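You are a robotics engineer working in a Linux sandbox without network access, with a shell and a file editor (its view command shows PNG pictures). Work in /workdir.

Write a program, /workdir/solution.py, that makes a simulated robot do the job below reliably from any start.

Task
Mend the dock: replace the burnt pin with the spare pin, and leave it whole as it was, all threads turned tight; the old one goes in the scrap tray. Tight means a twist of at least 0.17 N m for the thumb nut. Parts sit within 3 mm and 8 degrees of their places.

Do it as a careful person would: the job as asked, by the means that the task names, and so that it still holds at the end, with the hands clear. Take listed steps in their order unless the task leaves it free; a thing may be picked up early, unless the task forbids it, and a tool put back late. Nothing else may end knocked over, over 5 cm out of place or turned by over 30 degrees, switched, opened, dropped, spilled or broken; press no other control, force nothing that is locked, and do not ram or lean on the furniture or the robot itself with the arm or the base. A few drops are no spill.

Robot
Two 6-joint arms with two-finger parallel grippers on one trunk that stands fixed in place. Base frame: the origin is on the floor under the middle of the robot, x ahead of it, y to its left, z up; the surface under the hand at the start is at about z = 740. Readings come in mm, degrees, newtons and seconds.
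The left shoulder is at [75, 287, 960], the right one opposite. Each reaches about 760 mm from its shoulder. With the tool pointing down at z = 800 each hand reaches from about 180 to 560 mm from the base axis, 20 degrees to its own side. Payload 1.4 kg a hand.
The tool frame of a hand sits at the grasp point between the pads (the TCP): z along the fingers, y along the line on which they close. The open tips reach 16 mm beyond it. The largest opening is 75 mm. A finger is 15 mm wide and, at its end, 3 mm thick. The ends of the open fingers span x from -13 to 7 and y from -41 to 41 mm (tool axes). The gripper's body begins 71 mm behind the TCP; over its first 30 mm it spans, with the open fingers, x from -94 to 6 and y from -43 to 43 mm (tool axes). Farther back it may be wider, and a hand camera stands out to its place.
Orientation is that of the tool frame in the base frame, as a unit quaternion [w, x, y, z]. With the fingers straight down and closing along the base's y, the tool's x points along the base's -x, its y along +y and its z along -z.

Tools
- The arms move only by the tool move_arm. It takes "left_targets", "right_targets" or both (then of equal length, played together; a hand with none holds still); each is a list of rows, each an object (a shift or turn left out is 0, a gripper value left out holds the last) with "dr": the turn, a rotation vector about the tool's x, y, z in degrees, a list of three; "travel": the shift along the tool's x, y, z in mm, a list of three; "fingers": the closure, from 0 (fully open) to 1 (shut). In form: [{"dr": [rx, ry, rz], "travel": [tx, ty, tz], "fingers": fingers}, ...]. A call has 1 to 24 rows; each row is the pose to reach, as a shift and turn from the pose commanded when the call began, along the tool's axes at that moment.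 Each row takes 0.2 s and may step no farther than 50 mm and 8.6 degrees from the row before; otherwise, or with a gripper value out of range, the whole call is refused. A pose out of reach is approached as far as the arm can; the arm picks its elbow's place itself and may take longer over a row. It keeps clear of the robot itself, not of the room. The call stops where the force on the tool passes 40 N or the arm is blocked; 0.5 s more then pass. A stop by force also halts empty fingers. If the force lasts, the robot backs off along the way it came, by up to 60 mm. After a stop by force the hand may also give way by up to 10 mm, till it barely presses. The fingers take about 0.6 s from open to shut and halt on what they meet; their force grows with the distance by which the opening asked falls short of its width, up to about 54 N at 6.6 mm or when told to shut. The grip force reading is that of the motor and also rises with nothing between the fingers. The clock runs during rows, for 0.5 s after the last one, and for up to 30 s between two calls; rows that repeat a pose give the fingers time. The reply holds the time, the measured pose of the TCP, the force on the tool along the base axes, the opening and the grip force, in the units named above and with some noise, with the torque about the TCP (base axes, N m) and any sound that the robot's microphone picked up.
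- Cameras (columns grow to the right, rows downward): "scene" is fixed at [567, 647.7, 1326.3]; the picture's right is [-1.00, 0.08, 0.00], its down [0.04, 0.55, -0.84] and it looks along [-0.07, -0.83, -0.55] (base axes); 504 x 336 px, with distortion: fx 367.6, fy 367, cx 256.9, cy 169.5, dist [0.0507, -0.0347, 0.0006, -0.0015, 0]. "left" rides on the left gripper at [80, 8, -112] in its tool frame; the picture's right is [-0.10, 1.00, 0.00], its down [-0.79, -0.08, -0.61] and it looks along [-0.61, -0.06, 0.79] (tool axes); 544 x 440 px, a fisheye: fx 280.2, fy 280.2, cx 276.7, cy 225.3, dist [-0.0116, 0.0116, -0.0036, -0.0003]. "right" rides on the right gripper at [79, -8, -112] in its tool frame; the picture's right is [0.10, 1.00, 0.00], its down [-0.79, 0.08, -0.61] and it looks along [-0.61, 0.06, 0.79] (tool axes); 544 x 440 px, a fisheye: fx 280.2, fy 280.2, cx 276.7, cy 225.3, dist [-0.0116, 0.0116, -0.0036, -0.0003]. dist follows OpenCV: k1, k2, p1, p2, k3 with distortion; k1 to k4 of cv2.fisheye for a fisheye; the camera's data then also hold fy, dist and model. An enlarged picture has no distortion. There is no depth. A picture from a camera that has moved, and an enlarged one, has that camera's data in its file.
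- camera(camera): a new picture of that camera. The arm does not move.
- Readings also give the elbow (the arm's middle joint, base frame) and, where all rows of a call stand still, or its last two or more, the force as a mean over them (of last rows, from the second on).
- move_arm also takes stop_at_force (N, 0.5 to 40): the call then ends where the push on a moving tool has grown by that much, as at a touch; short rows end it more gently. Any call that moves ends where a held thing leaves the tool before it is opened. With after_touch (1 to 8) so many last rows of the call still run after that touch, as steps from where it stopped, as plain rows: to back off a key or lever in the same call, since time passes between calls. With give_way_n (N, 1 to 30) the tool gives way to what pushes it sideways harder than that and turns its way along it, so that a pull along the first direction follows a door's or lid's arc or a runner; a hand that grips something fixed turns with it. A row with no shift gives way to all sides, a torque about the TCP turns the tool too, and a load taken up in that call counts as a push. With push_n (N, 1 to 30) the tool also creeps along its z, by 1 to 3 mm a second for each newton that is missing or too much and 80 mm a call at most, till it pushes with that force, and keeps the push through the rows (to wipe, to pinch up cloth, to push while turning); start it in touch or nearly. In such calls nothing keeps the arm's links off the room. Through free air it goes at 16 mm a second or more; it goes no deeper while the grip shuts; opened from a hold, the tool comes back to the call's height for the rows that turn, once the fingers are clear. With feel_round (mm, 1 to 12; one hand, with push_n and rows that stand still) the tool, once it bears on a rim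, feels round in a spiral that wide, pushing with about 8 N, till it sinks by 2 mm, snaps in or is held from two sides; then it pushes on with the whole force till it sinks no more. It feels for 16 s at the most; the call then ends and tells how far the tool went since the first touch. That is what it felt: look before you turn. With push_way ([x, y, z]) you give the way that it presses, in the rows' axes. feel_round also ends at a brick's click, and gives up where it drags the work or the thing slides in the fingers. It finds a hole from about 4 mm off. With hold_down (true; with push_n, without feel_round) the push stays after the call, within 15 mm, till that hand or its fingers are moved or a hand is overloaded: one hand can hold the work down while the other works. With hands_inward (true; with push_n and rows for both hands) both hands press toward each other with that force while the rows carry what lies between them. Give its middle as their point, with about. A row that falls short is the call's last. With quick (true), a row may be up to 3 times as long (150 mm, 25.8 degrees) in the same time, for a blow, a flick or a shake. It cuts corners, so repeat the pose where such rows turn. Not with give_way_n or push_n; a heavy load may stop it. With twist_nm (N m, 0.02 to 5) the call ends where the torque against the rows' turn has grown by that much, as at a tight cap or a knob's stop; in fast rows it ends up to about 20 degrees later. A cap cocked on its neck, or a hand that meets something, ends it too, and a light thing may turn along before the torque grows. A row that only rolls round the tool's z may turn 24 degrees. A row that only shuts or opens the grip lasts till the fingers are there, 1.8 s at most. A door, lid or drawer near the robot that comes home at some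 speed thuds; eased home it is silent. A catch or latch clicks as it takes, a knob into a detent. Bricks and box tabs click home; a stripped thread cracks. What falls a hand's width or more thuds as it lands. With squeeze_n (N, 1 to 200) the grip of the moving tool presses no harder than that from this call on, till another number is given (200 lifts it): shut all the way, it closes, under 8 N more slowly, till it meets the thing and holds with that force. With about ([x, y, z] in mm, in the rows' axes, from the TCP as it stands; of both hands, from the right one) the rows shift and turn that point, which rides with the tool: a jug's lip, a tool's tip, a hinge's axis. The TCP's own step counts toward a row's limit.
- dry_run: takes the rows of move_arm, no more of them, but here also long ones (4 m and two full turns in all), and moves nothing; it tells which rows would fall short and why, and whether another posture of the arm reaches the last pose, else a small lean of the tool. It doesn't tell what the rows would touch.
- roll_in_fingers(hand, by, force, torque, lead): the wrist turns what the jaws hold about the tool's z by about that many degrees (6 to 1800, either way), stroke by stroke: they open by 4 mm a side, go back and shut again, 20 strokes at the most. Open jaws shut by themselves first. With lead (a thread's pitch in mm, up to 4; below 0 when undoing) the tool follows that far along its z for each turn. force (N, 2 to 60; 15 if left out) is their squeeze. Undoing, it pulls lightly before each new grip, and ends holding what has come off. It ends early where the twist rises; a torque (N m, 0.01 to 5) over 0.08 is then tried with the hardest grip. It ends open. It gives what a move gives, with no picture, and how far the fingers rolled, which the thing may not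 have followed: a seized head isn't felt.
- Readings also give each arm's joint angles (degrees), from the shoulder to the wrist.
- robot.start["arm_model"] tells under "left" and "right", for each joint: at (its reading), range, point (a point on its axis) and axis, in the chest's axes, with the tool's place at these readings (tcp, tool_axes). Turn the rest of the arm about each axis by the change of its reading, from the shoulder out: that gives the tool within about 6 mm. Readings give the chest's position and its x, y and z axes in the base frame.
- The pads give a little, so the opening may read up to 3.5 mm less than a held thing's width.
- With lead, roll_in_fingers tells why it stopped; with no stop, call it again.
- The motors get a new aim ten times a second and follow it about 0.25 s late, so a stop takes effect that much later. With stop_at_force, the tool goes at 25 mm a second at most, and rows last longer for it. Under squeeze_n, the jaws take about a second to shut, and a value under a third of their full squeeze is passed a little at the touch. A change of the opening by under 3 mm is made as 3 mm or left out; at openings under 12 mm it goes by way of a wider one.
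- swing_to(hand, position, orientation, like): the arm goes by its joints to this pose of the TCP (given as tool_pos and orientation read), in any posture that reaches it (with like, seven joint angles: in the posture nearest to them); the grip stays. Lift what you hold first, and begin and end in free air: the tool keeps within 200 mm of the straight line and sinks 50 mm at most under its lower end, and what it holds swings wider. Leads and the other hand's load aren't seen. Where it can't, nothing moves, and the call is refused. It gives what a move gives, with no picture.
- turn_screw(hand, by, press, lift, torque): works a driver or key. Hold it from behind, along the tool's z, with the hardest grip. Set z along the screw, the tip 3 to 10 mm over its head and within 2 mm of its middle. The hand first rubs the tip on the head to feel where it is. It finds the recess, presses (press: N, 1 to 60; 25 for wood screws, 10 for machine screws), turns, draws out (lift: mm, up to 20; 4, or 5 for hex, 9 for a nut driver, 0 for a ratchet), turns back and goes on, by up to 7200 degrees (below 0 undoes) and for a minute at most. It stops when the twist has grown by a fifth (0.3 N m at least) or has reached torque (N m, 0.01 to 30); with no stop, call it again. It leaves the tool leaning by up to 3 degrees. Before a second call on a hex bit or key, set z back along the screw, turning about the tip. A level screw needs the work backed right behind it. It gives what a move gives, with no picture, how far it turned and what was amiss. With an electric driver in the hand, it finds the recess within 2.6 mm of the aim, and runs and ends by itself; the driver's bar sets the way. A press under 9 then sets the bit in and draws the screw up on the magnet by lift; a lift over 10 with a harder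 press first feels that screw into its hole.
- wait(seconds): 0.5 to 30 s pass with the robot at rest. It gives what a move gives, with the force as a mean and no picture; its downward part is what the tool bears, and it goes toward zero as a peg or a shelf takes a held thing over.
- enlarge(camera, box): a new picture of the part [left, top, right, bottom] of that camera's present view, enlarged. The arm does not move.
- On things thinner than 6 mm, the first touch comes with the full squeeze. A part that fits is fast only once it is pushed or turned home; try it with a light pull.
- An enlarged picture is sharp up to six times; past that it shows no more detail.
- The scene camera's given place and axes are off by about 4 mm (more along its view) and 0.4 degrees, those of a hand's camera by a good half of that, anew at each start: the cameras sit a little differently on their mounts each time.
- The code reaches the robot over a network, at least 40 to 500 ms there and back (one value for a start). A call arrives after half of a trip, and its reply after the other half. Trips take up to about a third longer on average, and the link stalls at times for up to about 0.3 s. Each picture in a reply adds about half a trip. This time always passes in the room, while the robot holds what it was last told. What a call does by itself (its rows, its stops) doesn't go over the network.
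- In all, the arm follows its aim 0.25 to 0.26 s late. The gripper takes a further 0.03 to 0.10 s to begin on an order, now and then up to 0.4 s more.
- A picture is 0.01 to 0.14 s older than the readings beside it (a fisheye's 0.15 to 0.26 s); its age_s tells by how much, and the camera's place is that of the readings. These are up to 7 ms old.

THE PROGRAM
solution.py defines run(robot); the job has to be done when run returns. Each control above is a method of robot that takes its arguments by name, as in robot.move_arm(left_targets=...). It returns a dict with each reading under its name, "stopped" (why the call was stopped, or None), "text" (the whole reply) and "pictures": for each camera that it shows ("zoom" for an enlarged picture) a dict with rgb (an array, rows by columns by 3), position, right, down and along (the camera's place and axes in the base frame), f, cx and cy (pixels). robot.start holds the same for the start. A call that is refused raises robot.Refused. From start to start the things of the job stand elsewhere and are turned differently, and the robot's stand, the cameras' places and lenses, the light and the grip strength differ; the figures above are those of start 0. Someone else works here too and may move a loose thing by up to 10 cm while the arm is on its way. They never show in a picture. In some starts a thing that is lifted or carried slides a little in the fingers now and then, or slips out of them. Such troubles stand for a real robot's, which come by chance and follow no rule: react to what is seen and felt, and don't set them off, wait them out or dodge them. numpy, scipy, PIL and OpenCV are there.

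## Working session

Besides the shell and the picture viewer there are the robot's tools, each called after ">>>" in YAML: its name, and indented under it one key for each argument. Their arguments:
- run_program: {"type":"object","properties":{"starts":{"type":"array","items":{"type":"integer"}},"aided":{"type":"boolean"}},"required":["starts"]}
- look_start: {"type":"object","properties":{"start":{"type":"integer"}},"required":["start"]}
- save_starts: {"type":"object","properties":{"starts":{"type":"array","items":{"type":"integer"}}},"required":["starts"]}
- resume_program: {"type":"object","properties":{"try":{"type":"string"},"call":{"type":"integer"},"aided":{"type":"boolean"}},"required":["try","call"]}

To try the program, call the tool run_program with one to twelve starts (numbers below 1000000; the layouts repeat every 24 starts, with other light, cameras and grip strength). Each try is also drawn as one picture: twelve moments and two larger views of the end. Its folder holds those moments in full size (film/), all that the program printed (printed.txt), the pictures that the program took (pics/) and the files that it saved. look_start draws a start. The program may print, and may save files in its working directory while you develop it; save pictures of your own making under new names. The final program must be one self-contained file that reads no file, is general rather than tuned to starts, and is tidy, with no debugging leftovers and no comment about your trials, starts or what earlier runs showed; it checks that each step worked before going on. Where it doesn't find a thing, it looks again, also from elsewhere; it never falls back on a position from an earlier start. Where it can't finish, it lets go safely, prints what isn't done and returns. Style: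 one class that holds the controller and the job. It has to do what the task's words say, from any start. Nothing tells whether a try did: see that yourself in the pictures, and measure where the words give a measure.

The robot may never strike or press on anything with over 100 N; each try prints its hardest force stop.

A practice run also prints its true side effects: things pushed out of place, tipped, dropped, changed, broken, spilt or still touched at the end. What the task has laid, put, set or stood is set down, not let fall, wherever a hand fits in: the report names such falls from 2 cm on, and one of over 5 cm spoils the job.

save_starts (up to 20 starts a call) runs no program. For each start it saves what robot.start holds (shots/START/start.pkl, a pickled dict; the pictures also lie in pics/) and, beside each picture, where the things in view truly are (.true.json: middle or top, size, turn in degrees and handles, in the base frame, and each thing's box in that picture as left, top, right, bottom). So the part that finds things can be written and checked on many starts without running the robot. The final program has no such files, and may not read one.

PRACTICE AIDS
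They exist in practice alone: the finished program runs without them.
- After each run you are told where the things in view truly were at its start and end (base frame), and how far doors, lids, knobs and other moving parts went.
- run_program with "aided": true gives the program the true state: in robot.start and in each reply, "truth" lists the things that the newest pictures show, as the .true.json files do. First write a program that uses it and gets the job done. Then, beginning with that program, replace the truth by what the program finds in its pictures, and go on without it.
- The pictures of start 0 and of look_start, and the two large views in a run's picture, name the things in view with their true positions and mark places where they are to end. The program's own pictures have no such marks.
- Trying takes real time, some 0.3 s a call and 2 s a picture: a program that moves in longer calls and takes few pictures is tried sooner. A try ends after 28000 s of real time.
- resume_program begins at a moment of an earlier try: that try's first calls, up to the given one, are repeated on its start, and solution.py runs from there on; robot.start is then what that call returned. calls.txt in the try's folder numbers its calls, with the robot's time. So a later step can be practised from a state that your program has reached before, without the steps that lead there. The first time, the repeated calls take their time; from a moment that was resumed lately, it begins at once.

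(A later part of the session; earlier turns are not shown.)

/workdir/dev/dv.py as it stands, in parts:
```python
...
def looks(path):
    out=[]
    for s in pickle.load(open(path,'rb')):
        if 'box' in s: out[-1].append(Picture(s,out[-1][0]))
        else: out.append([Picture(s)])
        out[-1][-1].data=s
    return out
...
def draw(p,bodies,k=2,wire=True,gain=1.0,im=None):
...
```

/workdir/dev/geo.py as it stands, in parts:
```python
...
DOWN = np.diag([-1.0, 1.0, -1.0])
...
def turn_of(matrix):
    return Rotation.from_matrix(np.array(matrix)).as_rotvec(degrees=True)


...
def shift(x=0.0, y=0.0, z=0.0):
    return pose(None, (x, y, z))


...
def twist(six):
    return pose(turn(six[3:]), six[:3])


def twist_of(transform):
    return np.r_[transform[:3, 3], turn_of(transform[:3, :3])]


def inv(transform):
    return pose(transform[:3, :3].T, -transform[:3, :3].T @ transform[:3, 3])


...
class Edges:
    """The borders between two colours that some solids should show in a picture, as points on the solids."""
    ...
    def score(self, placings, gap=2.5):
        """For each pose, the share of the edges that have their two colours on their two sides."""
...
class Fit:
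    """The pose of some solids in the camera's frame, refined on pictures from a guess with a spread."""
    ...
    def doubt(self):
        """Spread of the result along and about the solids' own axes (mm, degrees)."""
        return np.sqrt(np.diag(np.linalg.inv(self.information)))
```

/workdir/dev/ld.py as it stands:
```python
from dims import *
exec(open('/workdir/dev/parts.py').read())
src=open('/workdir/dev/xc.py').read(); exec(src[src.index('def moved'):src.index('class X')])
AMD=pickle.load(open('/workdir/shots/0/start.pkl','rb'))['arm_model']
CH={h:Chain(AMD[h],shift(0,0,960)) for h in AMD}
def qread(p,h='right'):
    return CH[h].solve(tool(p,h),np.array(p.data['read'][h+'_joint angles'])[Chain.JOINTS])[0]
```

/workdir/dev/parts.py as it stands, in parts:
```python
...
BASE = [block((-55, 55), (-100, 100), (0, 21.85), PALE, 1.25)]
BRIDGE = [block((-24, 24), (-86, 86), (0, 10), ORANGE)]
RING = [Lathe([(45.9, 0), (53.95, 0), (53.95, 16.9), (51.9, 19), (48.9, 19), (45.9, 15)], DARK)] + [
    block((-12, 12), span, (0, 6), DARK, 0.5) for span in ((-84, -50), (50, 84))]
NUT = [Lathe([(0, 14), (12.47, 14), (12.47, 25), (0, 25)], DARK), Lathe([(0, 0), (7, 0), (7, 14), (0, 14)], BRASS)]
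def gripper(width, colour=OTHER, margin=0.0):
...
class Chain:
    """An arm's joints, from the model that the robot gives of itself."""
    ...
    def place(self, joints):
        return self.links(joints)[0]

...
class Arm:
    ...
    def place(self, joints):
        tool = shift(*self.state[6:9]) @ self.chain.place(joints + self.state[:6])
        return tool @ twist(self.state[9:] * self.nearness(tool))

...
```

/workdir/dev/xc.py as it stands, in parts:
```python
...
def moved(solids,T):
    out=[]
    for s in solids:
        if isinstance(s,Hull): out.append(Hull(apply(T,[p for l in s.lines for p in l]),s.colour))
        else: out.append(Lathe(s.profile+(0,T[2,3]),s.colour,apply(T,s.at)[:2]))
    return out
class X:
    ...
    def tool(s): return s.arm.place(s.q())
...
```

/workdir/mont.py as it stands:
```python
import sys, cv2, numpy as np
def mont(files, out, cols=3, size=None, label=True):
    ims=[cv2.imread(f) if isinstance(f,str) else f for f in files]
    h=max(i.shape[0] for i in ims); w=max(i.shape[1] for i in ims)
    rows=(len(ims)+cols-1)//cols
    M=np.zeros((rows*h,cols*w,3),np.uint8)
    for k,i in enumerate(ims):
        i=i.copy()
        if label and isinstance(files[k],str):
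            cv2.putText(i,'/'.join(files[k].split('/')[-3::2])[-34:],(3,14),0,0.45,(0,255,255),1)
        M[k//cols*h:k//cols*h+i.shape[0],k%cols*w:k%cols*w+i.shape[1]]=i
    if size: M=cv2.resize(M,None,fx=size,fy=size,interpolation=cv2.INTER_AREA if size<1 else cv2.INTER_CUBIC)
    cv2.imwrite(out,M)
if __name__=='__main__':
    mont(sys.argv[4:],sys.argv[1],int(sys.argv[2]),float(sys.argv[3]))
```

>>> resume_program:
  try: "008_start0"
  call: 48
  aided: true

```text
start 0: the program ran to its end; ended at 264 s after 106 calls; force stops 0; side effects: none; picture: runs/009_start0/film.png
truly, at the start (base frame, mm): spare pin middle [400.0, -263.0, 762.0], turned 66.0 degrees; insulating bridge middle [500.0, -150.0, 799.0], turned -90.0 degrees; dock ring middle [500.0, -150.0, 814.0], turned -90.0 degrees; thumb nut middle [500.0, -78.0, 823.0], turned -90.0 degrees; thumb nut middle [500.0, -222.0, 823.0], turned -90.0 degrees; dock scrap top [560.0, 150.0, 744.0], turned -90.0 degrees; spares board middle [540.0, -350.0, 750.0], turned -90.0 degrees; scrap tray middle [560.0, 150.0, 757.0], turned -90.0 degrees
truly, at the end (base frame, mm): blue pin middle [500.0, -173.0, 784.0], turned -90.0 degrees; spare pin middle [400.0, -263.0, 762.0], turned 66.0 degrees; insulating bridge middle [301.0, -251.0, 745.0], turned -90.0 degrees; dock ring middle [369.0, -73.0, 750.0], turned -91.0 degrees; thumb nut middle [401.0, -131.0, 752.0], turned -11.0 degrees; thumb nut middle [399.0, -198.0, 752.0], turned 150.0 degrees; burnt pin middle [500.0, -150.0, 784.0], turned -90.0 degrees; dock scrap top [560.0, 150.0, 744.0], turned -90.0 degrees; spares board middle [540.0, -350.0, 750.0], turned -90.0 degrees; scrap tray middle [560.0, 150.0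, 757.0], turned -90.0 degrees; leaflet middle [840.0, -110.0, 873.0], turned -107.0 degrees
1] [  3.8 -10.6  39.6] F [1.8, 1.7, -1.3] [0.0, 0.06, -0.02] w 7.5 54.1  
lift t 220.4 175 [-35.17  34.4  120.74] [  3.8 -10.3  39.6] F [-0.2, 0.7, -1.1] [0.0, 0.0, -0.01] w 7.5 53.8  
 look ringup 0.73 227 moved [-0.61  0.26  0.42] [ 0.12 -0.1   0.14] state [ -0.2  -0.7   0.1  -3.4   0.    4.1 -16.4  -1.7  -2.6]
[([500.0, -151.0, 850.0], -90.0, 0)]
down t 224.7 184 [-167.92  115.24  117.54] [  4.4 -10.6  39.7] F [0.0, -0.1, -1.0] [0.03, 0.03, 0.02] w 7.5 54.0  
 look ringparked 0.91 127 moved [ 0.2  -1.56 -0.94] [-0.34  0.33 -0.11] state [ -0.   -0.8   0.2  -3.3   0.    4.3 -15.2  -2.5  -3.5]
[([369.0, -73.0, 750.0], -91.0, 0)]
 look br0 0.99 216 moved [-0.97  0.59  0.57] [ 0.18 -0.5   0.12] state [ -0.1  -0.9   0.3  -3.3   0.    4.2 -15.5  -2.4  -3.7]
 look br1 1.00 208 moved [-0.42 -0.16 -0.27] [ 0.03 -0.19  0.1 ] state [ -0.1  -0.8   0.3  -3.4   0.    4.2 -15.7  -2.4  -3.5]
at t 233.4 197 [  0.13 -11.61  70.8 ] [ 3.9 -3.9 90. ] F [-0.4, 0.1, 0.0] [-0.02, -0.03, 0.02] w 66.1 0.1  
grip t 235.5 200 [  0.03 -11.61  70.8 ] [ 3.9 -3.9 90.1] F [-1.3, -0.7, 0.9] [0.05, 0.03, -0.03] w 47.6 53.6  
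lift t 237.0 202 [ -0.66 -12.24  72.9 ] [ 4.2 -3.3 90.1] F [-0.5, -0.5, -0.9] [0.0, -0.02, 0.0] w 47.6 53.8  
lift t 238.4 204 [ -0.98 -12.07  79.73] [ 4.4 -2.9 90.1] F [-0.2, 0.2, -1.3] [-0.01, -0.02, 0.01] w 47.6 53.4  
lift t 239.8 206 [ -1.1  -12.    88.02] [ 4.4 -2.9 90.1] F [0.7, -0.2, -1.7] [0.02, -0.02, 0.01] w 47.6 53.8  
lift t 241.2 208 [ -1.14 -12.47  98.91] [ 4.4 -2.9 90.1] F [-0.3, 0.0, -1.3] [-0.02, -0.08, -0.02] w 47.6 53.5  
lift t 242.7 210 [ -2.49 -13.22 109.43] [ 4.5 -2.6 90.1] F [0.2, 0.4, -2.4] [-0.04, -0.02, -0.02] w 47.6 53.6  
 look bridgeup 0.77 71 moved [-0.32 -0.01 -0.23] [-0.01  0.07  0.02] state [ -0.1  -0.8   0.3  -3.3   0.    4.2 -15.7  -2.4  -3.6]
[([498.0, -152.0, 837.0], -90.0, 1)]
down t 248.8 221 [-200.55 -112.89   13.85] [ 3.9 -3.8 89.9] F [-0.2, -0.6, 0.1] [-0.02, 0.04, 0.01] w 47.6 53.8  
 look bridgeparked 0.71 45 moved [1.6  0.39 1.96] [ 0.21 -0.44 -0.06] state [ -0.1  -0.6   0.   -3.4   0.    4.2 -16.3  -2.8  -2.5]
[([301.0, -251.0, 745.0], -90.0, 0)]
 look bare 0.89 307 moved [ 0.14 -0.26 -0.26] [-0.11  0.34 -0.03] state [ -0.1  -0.6   0.   -3.4   0.    4.2 -16.2  -2.7  -2.4]
 look bare 0.84 369 moved [-0.24  1.8   1.4 ] [0.04 0.47 0.3 ] state [ -0.   -0.5   0.1  -3.4   0.    4.2 -16.1  -2.8  -1.6]
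 look bare 0.92 267 moved [ 0.45 -1.92  0.34] [ 0.    0.07 -0.25] state [ -0.1  -0.5   0.   -3.4   0.    4.2 -16.1  -2.9  -1.5]
```

```bash
cd /workdir && cut -c1-220 runs/009_start0/printed.txt | head -60; ls runs/009_start0/pics | tail -40; tail -12 runs/009_start0/calls.txt
```

```text
 look a 0.95 302 moved [-0.53  0.97 -0.11] [ 0.04 -0.11  0.01] state [  0.5  -0.4  -0.1  -3.5  -0.    4.8 -16.1  -6.4  -1.2]
 look b 0.86 271 moved [ 7.22 -0.71  5.9 ] [ 0.38 -1.14 -0.54] state [ -0.4  -1.3   0.5  -3.7   0.    4.2 -15.    0.2  -2.9]
 look s 0.84 191 moved [-5.47 -1.6  -5.37] [-0.26  0.6   0.4 ] state [ -0.4  -0.7   0.3  -3.9   0.    3.8 -17.6  -0.   -1. ]
at t 114.8 26 [  0.03  74.21 101.24] [ -6.7  -9.5 -67.8] F [-2.2, -0.8, -0.4] [-0.01, -0.06, 0.02] w 36.5 0.1  
stroke 0.5 t 120.0 34 [ -1.08  76.09 101.59] [ -6.3 -10.  -67.8] F [0.6, 0.5, -0.5] [0.02, 0.0, 0.05] w 36.3 0.0  
stroke 1.1 t 125.4 42 [-2.07 75.01 99.93] [ -7.   -9.  -67.6] F [4.4, 1.7, -0.2] [0.0, 0.0, -0.04] w 36.0 0.1  
 look t 0.81 192 moved [0.08 1.25 0.69] [-0.09  0.08  0.08] state [ -0.4  -0.8   0.4  -3.9   0.    3.9 -17.3  -0.   -0.9]
[([500.0, -78.0, 824.0], -78.0, 0), ([399.0, -198.0, 752.0], 150.0, 0)]
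stroke 1.6 t 131.3 52 [ -0.73  75.34 104.33] [ -6.  -10.1 -68. ] F [-3.8, -1.7, -0.3] [0.01, -0.04, -0.03] w 36.0 0.1  
stroke 2.1 t 136.7 60 [  0.28  76.17 105.08] [ -6.9  -9.6 -67.5] F [1.8, 0.1, 0.5] [0.01, 0.03, -0.01] w 36.3 0.1  
stroke 2.6 t 142.1 66 [ -0.81  75.74 106.43] [ -6.   -9.9 -67.8] F [-0.8, -0.3, 0.1] [0.0, 0.0, 0.02] w 36.3 0.0  
 look t 0.83 205 moved [-0.92 -0.37 -0.89] [-0.1   0.32  0.04] state [ -0.4  -0.8   0.4  -3.9   0.    3.8 -17.1   0.1  -1. ]
[([500.0, -78.0, 825.0], 125.0, 0), ([399.0, -198.0, 752.0], 150.0, 0)]
stroke 3.2 t 148.0 74 [ -1.88  74.88 105.68] [ -6.7  -9.5 -67.8] F [-1.7, -0.5, -0.4] [0.03, 0.01, 0.01] w 36.0 0.0  
stroke 3.7 t 153.7 80 [ -2.22  74.61 103.63] [ -6.8  -9.8 -67.7] F [-2.7, -2.4, 0.1] [0.04, 0.04, 0.03] w 35.9 0.1  
stroke 4.2 t 159.4 86 [ -2.17  73.46 102.67] [ -6.5  -9.4 -68. ] F [3.2, 1.4, -0.3] [0.0, -0.03, -0.07] w 36.2 0.1  
 look t 0.83 206 moved [0.49 0.19 0.25] [-0.08 -0.02 -0.04] state [ -0.4  -0.8   0.4  -3.9   0.    3.9 -17.    0.1  -1.2]
[([500.0, -78.0, 827.0], -30.0, 0), ([399.0, -198.0, 752.0], 150.0, 0)]
stroke 4.8 t 165.2 94 [ -0.54  75.62 106.86] [ -6.3  -9.9 -67.7] F [2.0, 0.9, -0.3] [0.02, 0.03, 0.0] w 36.1 0.1  
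stroke 5.3 t 170.7 101 [ -1.33  74.38 104.12] [ -6.8  -9.5 -67.8] F [-2.9, -1.0, 0.0] [-0.02, 0.01, -0.02] w 36.0 0.0  
stroke 5.8 t 176.1 106 [  1.17  76.83 109.63] [ -6.   -9.9 -67.7] F [2.0, 0.0, -0.7] [0.02, 0.0, 0.01] w 36.2 0.0  
 look t 0.84 219 moved [-1.01  0.15 -1.09] [0.07 0.19 0.06] state [ -0.4  -0.8   0.3  -3.8   0.    3.8 -17.    0.   -1.5]
[([500.0, -78.0, 828.0], 175.0, 0), ([399.0, -198.0, 752.0], 150.0, 0)]
stroke 6.3 t 181.9 114 [ -1.77  74.56 105.36] [ -6.4  -9.4 -67.9] F [-0.9, -0.1, -0.4] [0.01, 0.02, 0.02] w 36.4 0.0  
grip t 188.2 121 [ -1.75  69.95 108.2 ] [  3.  -10.9  26.9] F [-2.5, -0.8, -1.2] [0.03, -0.02, -0.03] w 23.9 26.7  
lift t 190.2 123 [ -3.72  70.92 133.67] [  2.7 -10.2  27.2] F [3.7, 2.1, -0.1] [-0.03, -0.03, -0.02] w 23.9 26.4  
 look off 0.65 412 moved [-3.49 -3.02 -4.2 ] [-0.12  0.85 -0.19] state [ -0.2  -0.7   0.1  -3.4  -0.    4.1 -16.6  -1.7  -2.9]
[([497.0, -80.0, 854.0], 6.0, 1), ([399.0, -198.0, 752.0], 150.0, 0)]
 look carry 0.00 0 moved [-0. -0. -0.] [ 0.  0. -0.] state [ -0.2  -0.7   0.1  -3.4  -0.    4.1 -16.6  -1.7  -2.9]
down t 196.8 138 [-105.54   18.82   30.24] [  1.  -10.6  10. ] F [-1.9, -1.2, 1.7] [-0.05, -0.11, -0.06] w 23.9 26.4  
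 look parked 0.95 115 moved [ 0.03 -0.09  0.3 ] [-0.1  -0.    0.21] state [ -0.2  -0.7   0.1  -3.4  -0.    4.  -16.6  -1.7  -2.6]
[([400.0, -130.0, 752.0], -11.0, 0), ([399.0, -198.0, 752.0], 150.0, 0)]
 look nonuts 0.80 486 moved [-0.37  2.19 -0.06] [-0.11  0.11 -0.2 ] state [ -0.2  -0.7   0.1  -3.4   0.    4.1 -16.4  -1.4  -2.6]
 look ring0 0.92 314 moved [ 0.35 -1.72 -1.12] [-0.1  -0.16 -0.2 ] state [ -0.2  -0.7   0.1  -3.4   0.    4.1 -16.4  -1.6  -2.8]
 look ring1 0.90 339 moved [-0.77  0.17 -0.73] [-0.11  0.16  0.06] state [ -0.2  -0.6   0.2  -3.4   0.    4.1 -16.4  -1.7  -2.4]
at t 213.5 165 [-33.99  35.78  84.76] [  3.8 -10.5  39.6] F [2.5, 0.5, 0.2] [-0.04, 0.02, -0.01] w 21.9 0.0  
grip t 214.7 166 [-35.09  34.99  84.54] [  3.7 -10.5  39.6] F [0.5, 0.4, -0.4] [0.02, 0.04, -0.02] w 7.6 53.7  
lift t 216.1 168 [-35.22  34.87  90.66] [  3.8 -10.4  39.6] F [-0.1, 1.1, -0.7] [0.02, 0.0, 0.02] w 7.5 53.9  
lift t 217.5 171 [-35.53  34.79 100.27] [  3.9 -10.4  39.6] F [-0.1, -0.3, -0.8] [0.03, -0.01, -0.02] w 7.5 54.2  
lift t 219.0 173 [-35.05  34.6  111.51] [  3.8 -10.6  39.6] F [1.8, 1.7, -1.3] [0.0, 0.06, -0.02] w 7.5 54.1  
lift t 220.4 175 [-35.17  34.4  120.74] [  3.8 -10.3  39.6] F [-0.2, 0.7, -1.1] [0.0, 0.0, -0.01] w 7.5 53.8  
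 look ringup 0.73 227 moved [-0.61  0.26  0.42] [ 0.12 -0.1   0.14] state [ -0.2  -0.7   0.1  -3.4   0.    4.1 -16.4  -1.7  -2.6]
[([500.0, -151.0, 850.0], -90.0, 0)]
down t 224.7 184 [-167.92  115.24  117.54] [  4.4 -10.6  39.7] F [0.0, -0.1, -1.0] [0.03, 0.03, 0.02] w 7.5 54.0  
 look ringparked 0.91 127 moved [ 0.2  -1.56 -0.94] [-0.34  0.33 -0.11] state [ -0.   -0.8   0.2  -3.3   0.    4.3 -15.2  -2.5  -3.5]
[([369.0, -73.0, 750.0], -91.0, 0)]
 look br0 0.99 216 moved [-0.97  0.59  0.57] [ 0.18 -0.5   0.12] state [ -0.1  -0.9   0.3  -3.3   0.    4.2 -15.5  -2.4  -3.7]
 look br1 1.00 208 moved [-0.42 -0.16 -0.27] [ 0.03 -0.19  0.1 ] state [ -0.1  -0.8   0.3  -3.4   0.    4.2 -15.7  -2.4  -3.5]
at t 233.4 197 [  0.13 -11.61  70.8 ] [ 3.9 -3.9 90. ] F [-0.4, 0.1, 0.0] [-0.02, -0.03, 0.02] w 66.1 0.1  
grip t 235.5 200 [  0.03 -11.61  70.8 ] [ 3.9 -3.9 90.1] F [-1.3, -0.7, 0.9] [0.05, 0.03, -0.03] w 47.6 53.6  
lift t 237.0 202 [ -0.66 -12.24  72.9 ] [ 4.2 -3.3 90.1] F [-0.5, -0.5, -0.9] [0.0, -0.02, 0.0] w 47.6 53.8  
lift t 238.4 204 [ -0.98 -12.07  79.73] [ 4.4 -2.9 90.1] F [-0.2, 0.2, -1.3] [-0.01, -0.02, 0.01] w 47.6 53.4  
lift t 239.8 206 [ -1.1  -12.    88.02] [ 4.4 -2.9 90.1] F [0.7, -0.2, -1.7] [0.02, -0.02, 0.01] w 47.6 53.8  
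lift t 241.2 208 [ -1.14 -12.47  98.91] [ 4.4 -2.9 90.1] F [-0.3, 0.0, -1.3] [-0.02, -0.08, -0.02] w 47.6 53.5  
lift t 242.7 210 [ -2.49 -13.22 109.43] [ 4.5 -2.6 90.1] F [0.2, 0.4, -2.4] [-0.04, -0.02, -0.02] w 47.6 53.6  
 look bridgeup 0.77 71 moved [-0.32 -0.01 -0.23] [-0.01  0.07  0.02] state [ -0.1  -0.8   0.3  -3.3   0.    4.2 -15.7  -2.4  -3.6]
[([498.0, -152.0, 837.0], -90.0, 1)]
down t 248.8 221 [-200.55 -112.89   13.85] [ 3.9 -3.8 89.9] F [-0.2, -0.6, 0.1] [-0.02, 0.04, 0.01] w 47.6 53.8  
 look bridgeparked 0.71 45 moved [1.6  0.39 1.96] [ 0.21 -0.44 -0.06] state [ -0.1  -0.6   0.   -3.4   0.    4.2 -16.3  -2.8  -2.5]
[([301.0, -251.0, 745.0], -90.0, 0)]
125_right.json
125_right.png
126_zoom.json
126_zoom.png
128_right.json
128_right.png
137_right.json
137_right.png
145_right.json
145_right.png
146_zoom.json
146_zoom.png
152_right.json
152_right.png
155_right.json
155_right.png
159_right.json
159_right.png
166_right.json
166_right.png
173_right.json
173_right.png
176_right.json
176_right.png
177_zoom.json
177_zoom.png
178_zoom.json
178_zoom.png
181_right.json
181_right.png
182_zoom.json
182_zoom.png
183_zoom.json
183_zoom.png
185_right.json
185_right.png
186_zoom.json
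186_zoom.png
187_zoom.json
187_zoom.png
143 256.9 s move_arm
144 257.0 s camera
145 257.2 s enlarge
146 257.3 s enlarge
147 259.3 s move_arm
148 259.4 s camera
149 259.7 s enlarge
150 259.9 s enlarge
151 263.5 s move_arm
152 263.6 s camera
153 263.7 s enlarge
154 263.9 s enlarge
```

View /workdir/runs/009_start0/film.png

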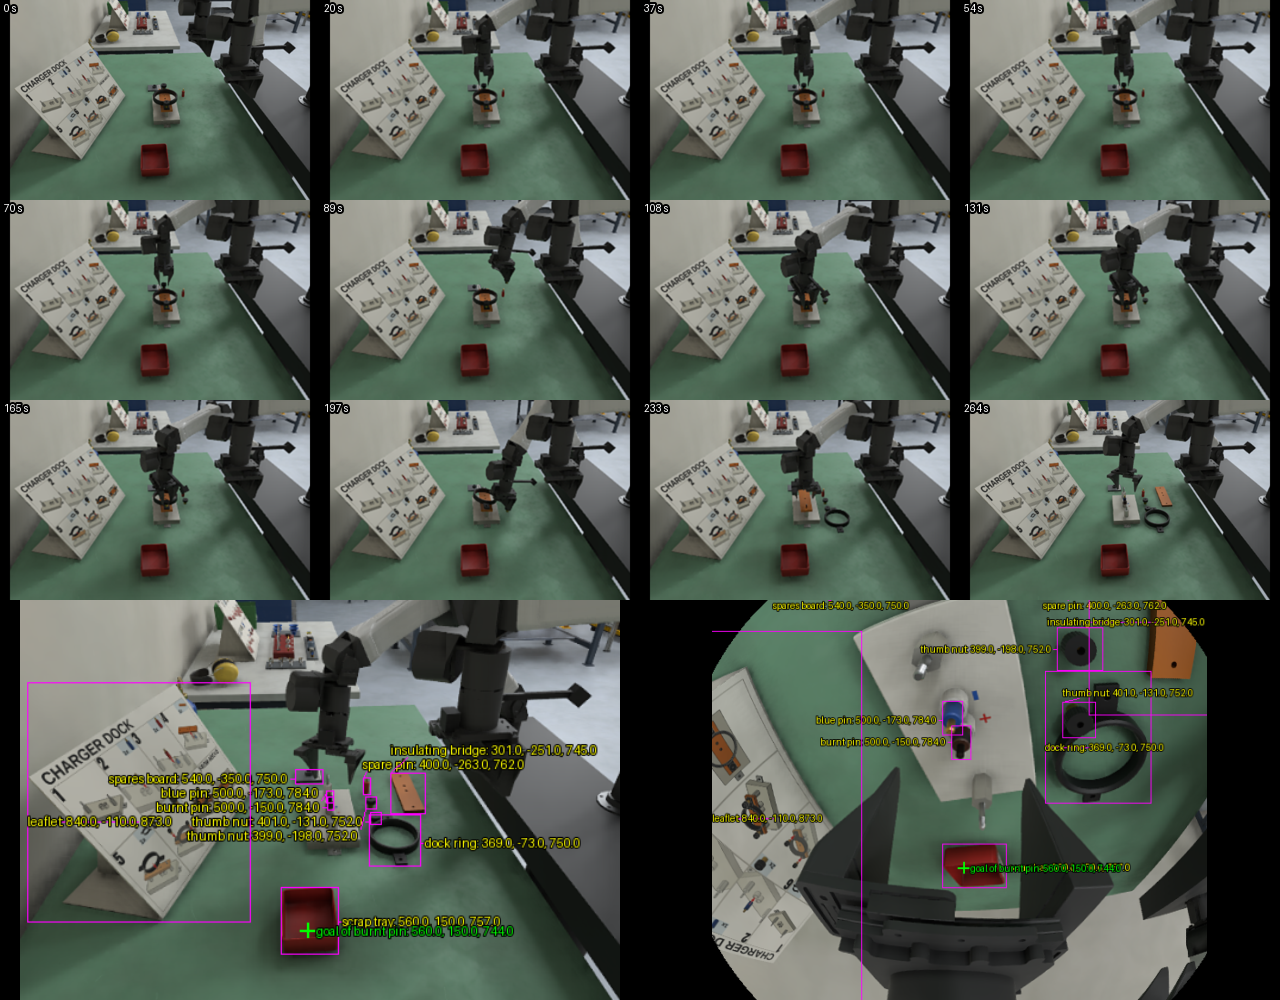

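```bash
cd /workdir && sed -n 108,128p runs/009_start0/calls.txt; cd dev; cat > t10.py <<'E'
from ld import *
L=looks('../runs/009_start0/shots.pkl')
for i,P in enumerate(L):
    p=P[0]; r=p.data['read']
    print(i,p.data['tag'],len(P),r['clock'],r['right_tool_pos'],r['right_joint angles'],r['right_elbow'],r['left_tool_pos'],r['stopped'],p.data.get('age_s'))
ims=[draw(L[i][0],[(BASE+moved(BRIDGE,shift(z=54))+moved(RING,shift(z=64))+moved(NUT,shift(0,72,70)),L[i][0].data['fit'])],k=1,gain=.7) for i in (0,1,2,3,7,8)]
mont(ims,'/tmp/a.png',3)
E
python3 t10.py
```

```text
108 212.4 s camera
109 213.5 s move_arm
110 214.7 s move_arm
111 216.1 s move_arm
112 217.5 s move_arm
113 219.0 s move_arm
114 220.4 s move_arm
115 220.6 s camera
116 220.8 s enlarge
117 223.1 s move_arm
118 223.9 s move_arm
119 224.7 s move_arm
120 225.8 s move_arm
121 226.8 s move_arm
122 226.8 s camera
123 227.8 s move_arm
124 230.2 s move_arm
125 230.3 s camera
126 232.6 s move_arm
127 233.4 s move_arm
128 233.5 s camera
0 a 1 99.3 [472.4, -192.0, 884.0] [15.0, 40.5, 0.0, 70.8, 61.9, 91.1, 0.7] [245.1, -250.0, 1160.9] [264.2, 77.9, 992.1] None 0.182
1 b 1 101.5 [503.6, -88.3, 864.3] [25.8, 62.4, 0.0, 35.4, 74.9, 89.7, -4.9] [289.0, -189.0, 1082.0] [264.1, 77.8, 992.1] None 0.191
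2 s 1 109.5 [494.7, -79.8, 836.1] [25.5, 64.5, 0.0, 37.6, 83.2, 101.0, 89.1] [293.0, -189.2, 1074.2] [264.2, 77.9, 992.1] None 0.168
3 t 1 125.4 [498.7, -78.9, 839.8] [25.3, 67.0, 0.0, 32.0, 86.3, 100.6, 89.1] [298.1, -188.1, 1063.1] [264.2, 77.9, 992.1] None 0.183
4 t 1 142.1 [499.7, -79.4, 845.1] [25.2, 64.2, 0.0, 36.0, 83.8, 100.8, 89.1] [293.0, -189.8, 1074.9] [264.2, 77.9, 992.1] None 0.175
5 t 1 159.4 [499.1, -81.3, 842.2] [25.0, 64.1, 0.0, 37.0, 83.2, 100.7, 89.3] [293.0, -190.9, 1075.1] [264.2, 77.9, 992.1] None 0.194
6 t 1 176.1 [501.7, -78.2, 848.5] [25.2, 65.3, 0.0, 33.3, 85.2, 100.8, 89.1] [295.1, -189.0, 1069.9] [264.2, 77.9, 992.1] None 0.176
7 off 2 190.2 [498.9, -85.6, 871.0] [26.3, 63.8, 0.0, 31.2, 78.8, 89.4, -5.1] [290.1, -186.0, 1076.0] [264.1, 77.9, 992.1] None 0.169
8 carry 2 192.6 [402.7, -134.6, 873.4] [25.7, 29.5, 0.0, 90.9, 52.0, 92.7, 10.7] [194.9, -235.2, 1190.1] [264.0, 77.7, 992.1] None 0.174
9 parked 2 199.3 [396.9, -137.6, 790.7] [25.6, 36.9, 0.0, 99.7, 37.1, 92.7, 11.2] [221.0, -223.1, 1171.1] [264.1, 77.9, 992.1] None 0.177
10 nonuts 2 202.5 [468.9, -155.1, 884.8] [19.9, 42.0, 0.0, 68.0, 62.9, 92.6, 6.0] [245.1, -232.8, 1156.0] [264.2, 77.9, 992.1] None 0.177
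11 ring0 1 205.1 [471.8, -122.0, 854.0] [24.1, 47.1, 0.0, 66.1, 60.2, 86.9, -19.8] [255.1, -213.1, 1140.0] [264.1, 77.9, 992.1] None 0.192
12 ring1 1 212.3 [469.2, -117.3, 824.7] [24.8, 48.6, 0.0, 70.3, 54.4, 86.8, -19.4] [258.0, -209.3, 1135.1] [264.2, 77.9, 992.1] None 0.165
13 ringup 2 220.4 [469.6, -120.6, 860.3] [24.4, 46.4, 0.0, 66.0, 61.1, 86.9, -19.4] [252.2, -212.9, 1142.0] [264.2, 77.9, 992.1] None 0.163
14 ringparked 1 226.8 [339.2, -44.6, 861.2] [42.8, 30.0, 0.0, 93.0, 49.3, 90.5, -1.5] [172.1, -197.0, 1189.0] [264.2, 77.9, 992.1] None 0.192
15 br0 1 230.2 [504.5, -163.7, 865.3] [20.5, 53.2, 0.0, 52.8, 75.6, 85.2, -73.4] [277.1, -219.0, 1117.9] [264.1, 77.9, 992.1] None 0.185
16 br1 1 233.4 [505.6, -163.8, 809.6] [20.5, 57.0, 0.0, 58.6, 66.9, 85.3, -73.7] [285.9, -215.9, 1104.0] [264.2, 77.9, 992.1] None 0.195
17 bridgeup 1 242.7 [503.1, -165.2, 848.5] [20.4, 56.1, 0.0, 51.5, 76.2, 85.2, -73.9] [284.2, -216.9, 1107.0] [264.2, 77.9, 992.1] None 0.19
18 bridgeparked 1 251.4 [303.5, -263.0, 792.4] [15.2, 14.9, 0.0, 134.3, 33.5, 84.9, -78.9] [144.9, -277.0, 1215.0] [264.1, 77.9, 992.1] None 0.184
19 bare 3 256.9 [483.2, -155.4, 874.3] [19.0, 46.8, 0.0, 62.2, 64.5, 91.4, 4.4] [261.0, -231.1, 1141.0] [264.1, 77.9, 992.1] None 0.193
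20 bare 3 259.3 [480.8, -223.6, 840.1] [12.0, 27.9, 0.0, 103.6, 23.8, 96.0, 6.0] [200.0, -270.1, 1193.0] [264.1, 77.9, 992.1] None 0.168
21 bare 3 263.5 [496.1, -164.7, 851.9] [17.5, 45.3, 0.0, 69.6, 58.9, 78.5, -54.9] [258.0, -238.2, 1146.0] [264.1, 77.9, 992.1] None 0.189
```

View /tmp/a.png

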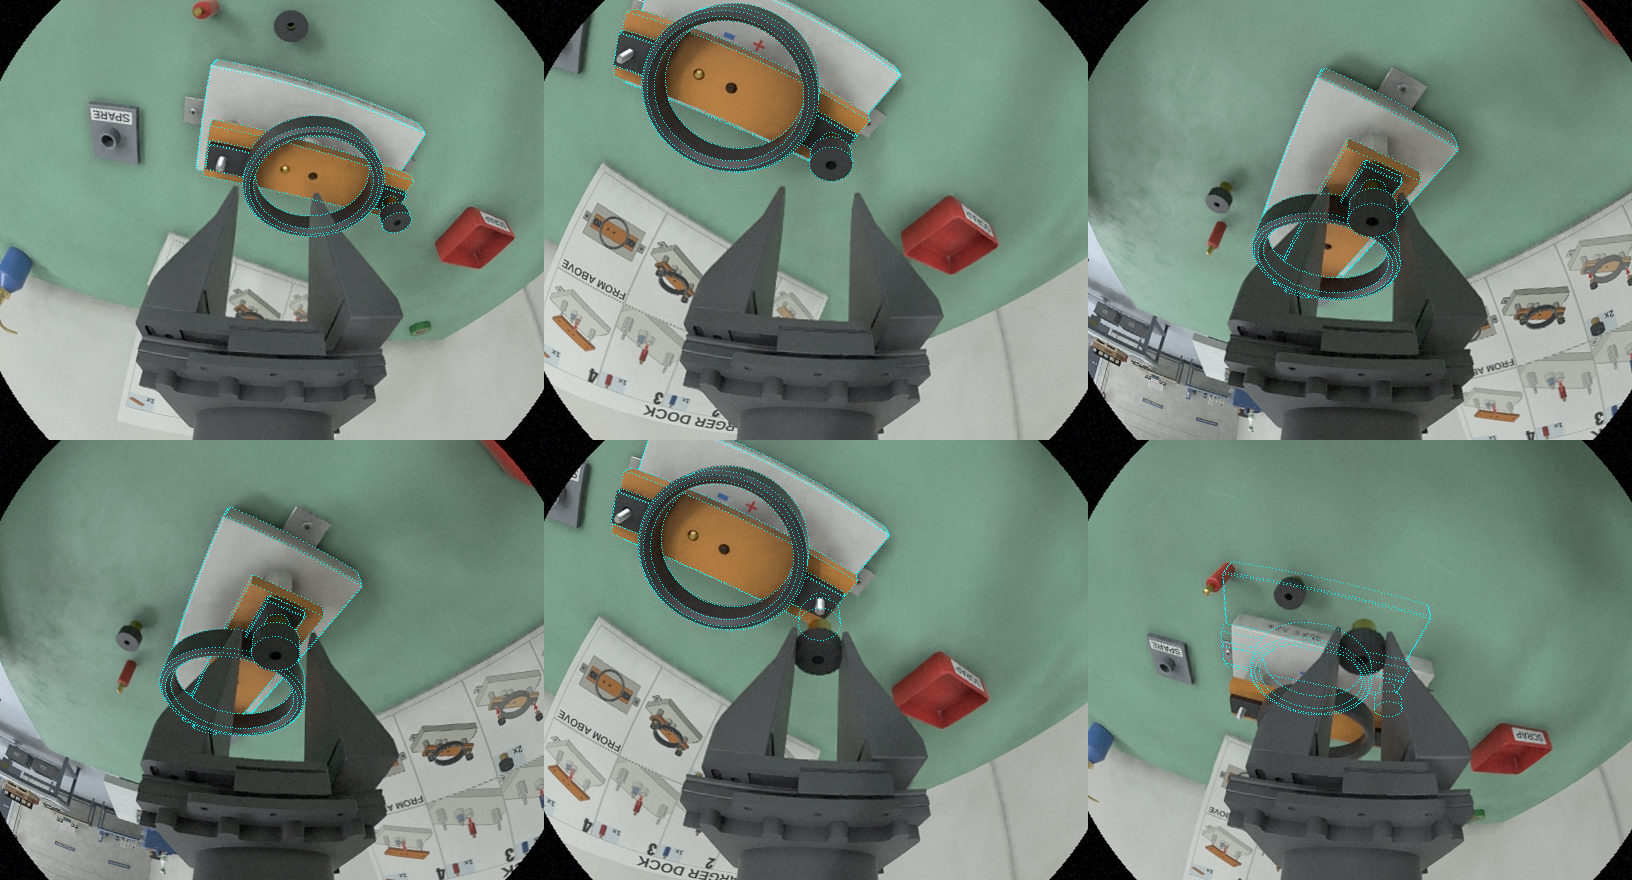

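```bash
cd /workdir/dev; cat > t10.py <<'E'
from ld import *
L=looks('../runs/009_start0/shots.pkl')
M=twist([79.7,-6.7,-111.3,-30.4,-27.75,81.0])
for i,P in enumerate(L):
    p=P[0]; r=p.data['read']
    T=p.data['D']@inv(p.data['fit'])@inv(M)
    print(i,p.data['tag'],twist_of(inv(tool(p))@p.given), 'true-read',T[:3,3]-tool(p)[:3,3],turn_of(T[:3,:3]@tool(p)[:3,:3].T), twist_of(inv(CH['right'].place(np.array(r['right_joint angles'])[Chain.JOINTS]))@tool(p)))
E
python3 t10.py; ls ../runs/009_start0; sed -n 75,95p ../runs/009_start0/calls.txt
```

```text
0 a [  80.22   -8.44 -111.27  -30.6   -27.81   81.11] true-read [-2.54  4.89  1.56] [ 1.78 -3.76 -4.23] [-0.05  0.3  -0.12 -0.05 -0.01 -0.16]
1 b [  79.43   -8.81 -112.15  -30.88  -28.13   80.91] true-read [1.84 6.82 8.05] [ 2.84 -4.38 -4.76] [ 0.39  0.52  0.26 -0.03  0.12 -0.09]
2 s [  78.85   -8.55 -111.07  -30.67  -27.59   80.98] true-read [-1.02  3.89 -0.13] [ 1.73 -4.38 -4.07] [ 0.23  0.09  0.33  0.04 -0.06  0.1 ]
3 t [  79.21   -8.75 -109.98  -30.45  -27.96   80.93] true-read [-0.69  5.16  0.82] [ 1.62 -4.3  -4.  ] [-0.25  0.01 -0.07 -0.1   0.01 -0.01]
4 t [  78.93   -8.6  -111.33  -30.67  -27.71   81.01] true-read [-1.43  4.78  0.44] [ 1.61 -3.99 -3.98] [ 0.44  0.14  0.47 -0.01  0.03  0.02]
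5 t [  79.26   -8.58 -110.15  -30.59  -27.82   81.03] true-read [-0.78  4.95  0.72] [ 1.52 -4.05 -4.02] [ 0.3  -0.18 -0.02 -0.01 -0.   -0.1 ]
6 t [  78.76   -8.32 -110.98  -30.62  -27.72   81.08] true-read [-1.54  5.18  0.03] [ 1.67 -3.88 -3.98] [ 0.49 -0.09 -0.56 -0.08  0.05 -0.09]
7 off [  80.46   -8.54 -111.66  -30.59  -27.79   81.04] true-read [-6.11  3.5  -1.52] [ 2.11 -2.73 -4.34] [ 0.18 -0.01  0.35  0.01  0.02  0.04]
8 carry [  82.08   -9.26 -111.62  -30.41  -27.67   81.13] true-read [-3.91  6.07  0.09] [ 2.44 -3.32 -4.25] [ 0.1   0.13  0.05  0.03  0.03 -0.05]
9 parked [  79.99   -8.79 -111.09  -30.61  -27.68   81.  ] true-read [-2.66  6.6   0.57] [ 2.27 -3.44 -4.04] [-0.09  0.25 -0.13  0.01 -0.05  0.1 ]
10 nonuts [  80.15   -8.9  -111.4   -30.7   -27.7    80.95] true-read [-3.1   6.93  1.35] [ 1.9  -3.57 -4.34] [-0.11  0.09  0.12  0.1  -0.06  0.03]
11 ring0 [  80.49   -8.38 -111.07  -30.55  -27.82   81.05] true-read [-4.24  4.3   0.51] [ 1.91 -3.3  -4.48] [ 0.12  0.34  0.34 -0.01  0.05 -0.06]
12 ring1 [  80.93   -8.58 -111.22  -30.53  -27.88   81.12] true-read [-4.76  5.02  0.06] [ 1.86 -3.07 -4.37] [ 0.41 -0.29 -0.07  0.02  0.13 -0.01]
13 ringup [  80.72   -8.12 -111.4   -30.61  -27.83   81.06] true-read [-5.39  5.26  0.86] [ 2.04 -3.19 -4.2 ] [-0.46 -0.33 -0.04  0.07 -0.05 -0.06]
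14 ringparked [  80.34   -8.21 -111.24  -30.56  -27.66   81.08] true-read [-6.79  8.19 -0.27] [ 2.83 -2.16 -4.36] [ 0.36  0.37  0.27  0.05  0.06 -0.03]
15 br0 [  80.42   -7.85 -111.32  -30.51  -27.85   80.99] true-read [-6.02  2.37  1.79] [ 1.39 -3.77 -4.19] [-0.15  0.1   0.23  0.04  0.07 -0.06]
16 br1 [  80.8    -7.45 -111.42  -30.48  -27.82   80.96] true-read [-5.47  2.19  1.2 ] [ 1.29 -3.8  -4.13] [ 0.02  0.31  0.05 -0.11  0.02  0.04]
17 bridgeup [  80.53   -7.55 -111.1   -30.54  -27.75   81.02] true-read [-5.91  1.97  0.7 ] [ 1.15 -3.62 -4.16] [-0.11  0.31  0.01  0.    0.04 -0.  ]
18 bridgeparked [  80.73   -7.46 -111.2   -30.48  -27.74   80.95] true-read [-3.16  1.3   0.35] [ 1.05 -3.91 -4.33] [-0.09  0.24  0.22 -0.09 -0.03  0.08]
19 bare [  80.19   -8.42 -111.34  -30.58  -27.79   80.99] true-read [-2.3   4.47  1.16] [ 1.74 -3.32 -4.28] [-0.03 -0.32 -0.33 -0.05 -0.02  0.01]
20 bare [  79.83   -8.64 -111.3   -30.65  -27.67   81.04] true-read [-2.    4.69  6.95] [ 2.75 -3.31 -3.56] [-0.42  0.13 -0.23 -0.01 -0.12 -0.01]
21 bare [  80.55   -7.94 -111.53  -30.53  -27.69   81.02] true-read [-4.2   0.65  3.08] [ 1.4  -2.61 -4.36] [-0.29 -0.12 -0.3   0.11 -0.06 -0.04]
calls.txt
film
film.png
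pics
printed.txt
shots.pkl
solution.py
75 165.2 s move_arm
76 170.7 s move_arm
77 176.1 s move_arm
78 176.2 s camera
79 181.9 s move_arm
80 185.9 s move_arm
81 186.7 s move_arm
82 188.2 s move_arm
83 190.2 s move_arm
84 190.3 s camera
85 190.5 s enlarge
86 192.6 s move_arm
87 192.7 s camera
88 192.9 s enlarge
89 194.6 s move_arm
90 196.8 s move_arm
91 197.8 s move_arm
92 199.3 s move_arm
93 199.3 s camera
94 199.5 s enlarge
95 201.3 s move_arm
```

```bash
cd /workdir/dev; cat > t11.py <<'E'
from ld import *
L=looks('../runs/009_start0/shots.pkl')
M=twist([79.7,-6.7,-111.3,-30.4,-27.75,81.0])
P=L[8]; p=P[0]; S=BASE+moved(BRIDGE,shift(z=54))+moved(RING,shift(z=64))
G=p.data['fit']; oth=[(gripper(24,margin=1),inv(M))]
rng=np.random.default_rng(0); B=G
for k in (1,1,.5,.25,.1):
    e=Edges(p,S,B,oth)
    H=[B]+[twist(np.r_[0,0,0,rng.normal(size=3)*2*k])@B@twist(np.r_[rng.normal(size=3)*25*k,0,0,0]) for _ in range(4000)]; sc=e.score(H,4); B=H[sc.argmax()]; print(sc.max())
f=Fit([p],S,B,[20,20,20,5,5,5],oth); print(f.share,f.count,f.doubt())
T=p.data['D']@inv(f.pose)@inv(M); print(T[:3,3],turn_of(T[:3,:3]@DOWN)); T=p.data['D']@inv(G)@inv(M); print(T[:3,3],turn_of(T[:3,:3]@DOWN))
print(P[1].given[:3,3],p.given[:3,3],P[1].data['age_s'])
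mont([draw(p,[(S,f.pose)],k=1,gain=.7),draw(P[1],[(S,f.pose)],k=1,gain=.7)],'/tmp/a.png',2)
E
python3 t11.py
```

```text
0.50889635
0.8033462
0.83803236
0.8574006
0.8714718
0.87 87 [0.48 0.33 0.66 0.3  0.43 0.34]
[ 368.41 -141.39  851.05] [-1.04 -5.33 11.06]
[ 398.79 -128.53  873.49] [  1.46 -11.63  10.41]
[ 307.4 -167.7  970.5] [ 311.  -166.1  972.8] 0.188
```

View /tmp/a.png

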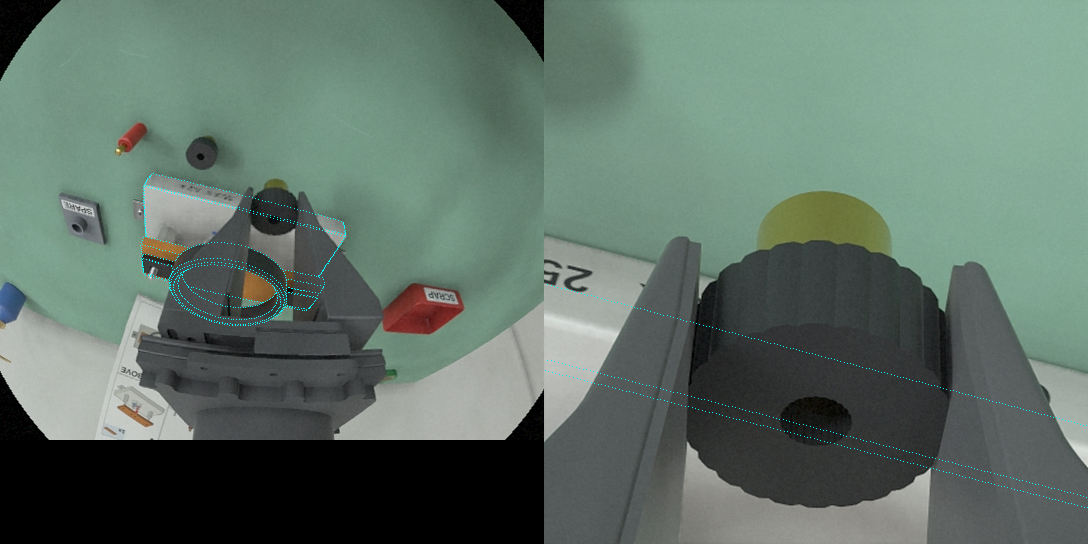

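```bash
cd /workdir/runs/009_start0/pics; python3 ../../../mont.py /tmp/a.png 3 1 176_right.png 177_zoom.png 178_zoom.png 181_right.png 182_zoom.png 183_zoom.png 185_right.png 186_zoom.png 187_zoom.png
```

```text
(no output)
```

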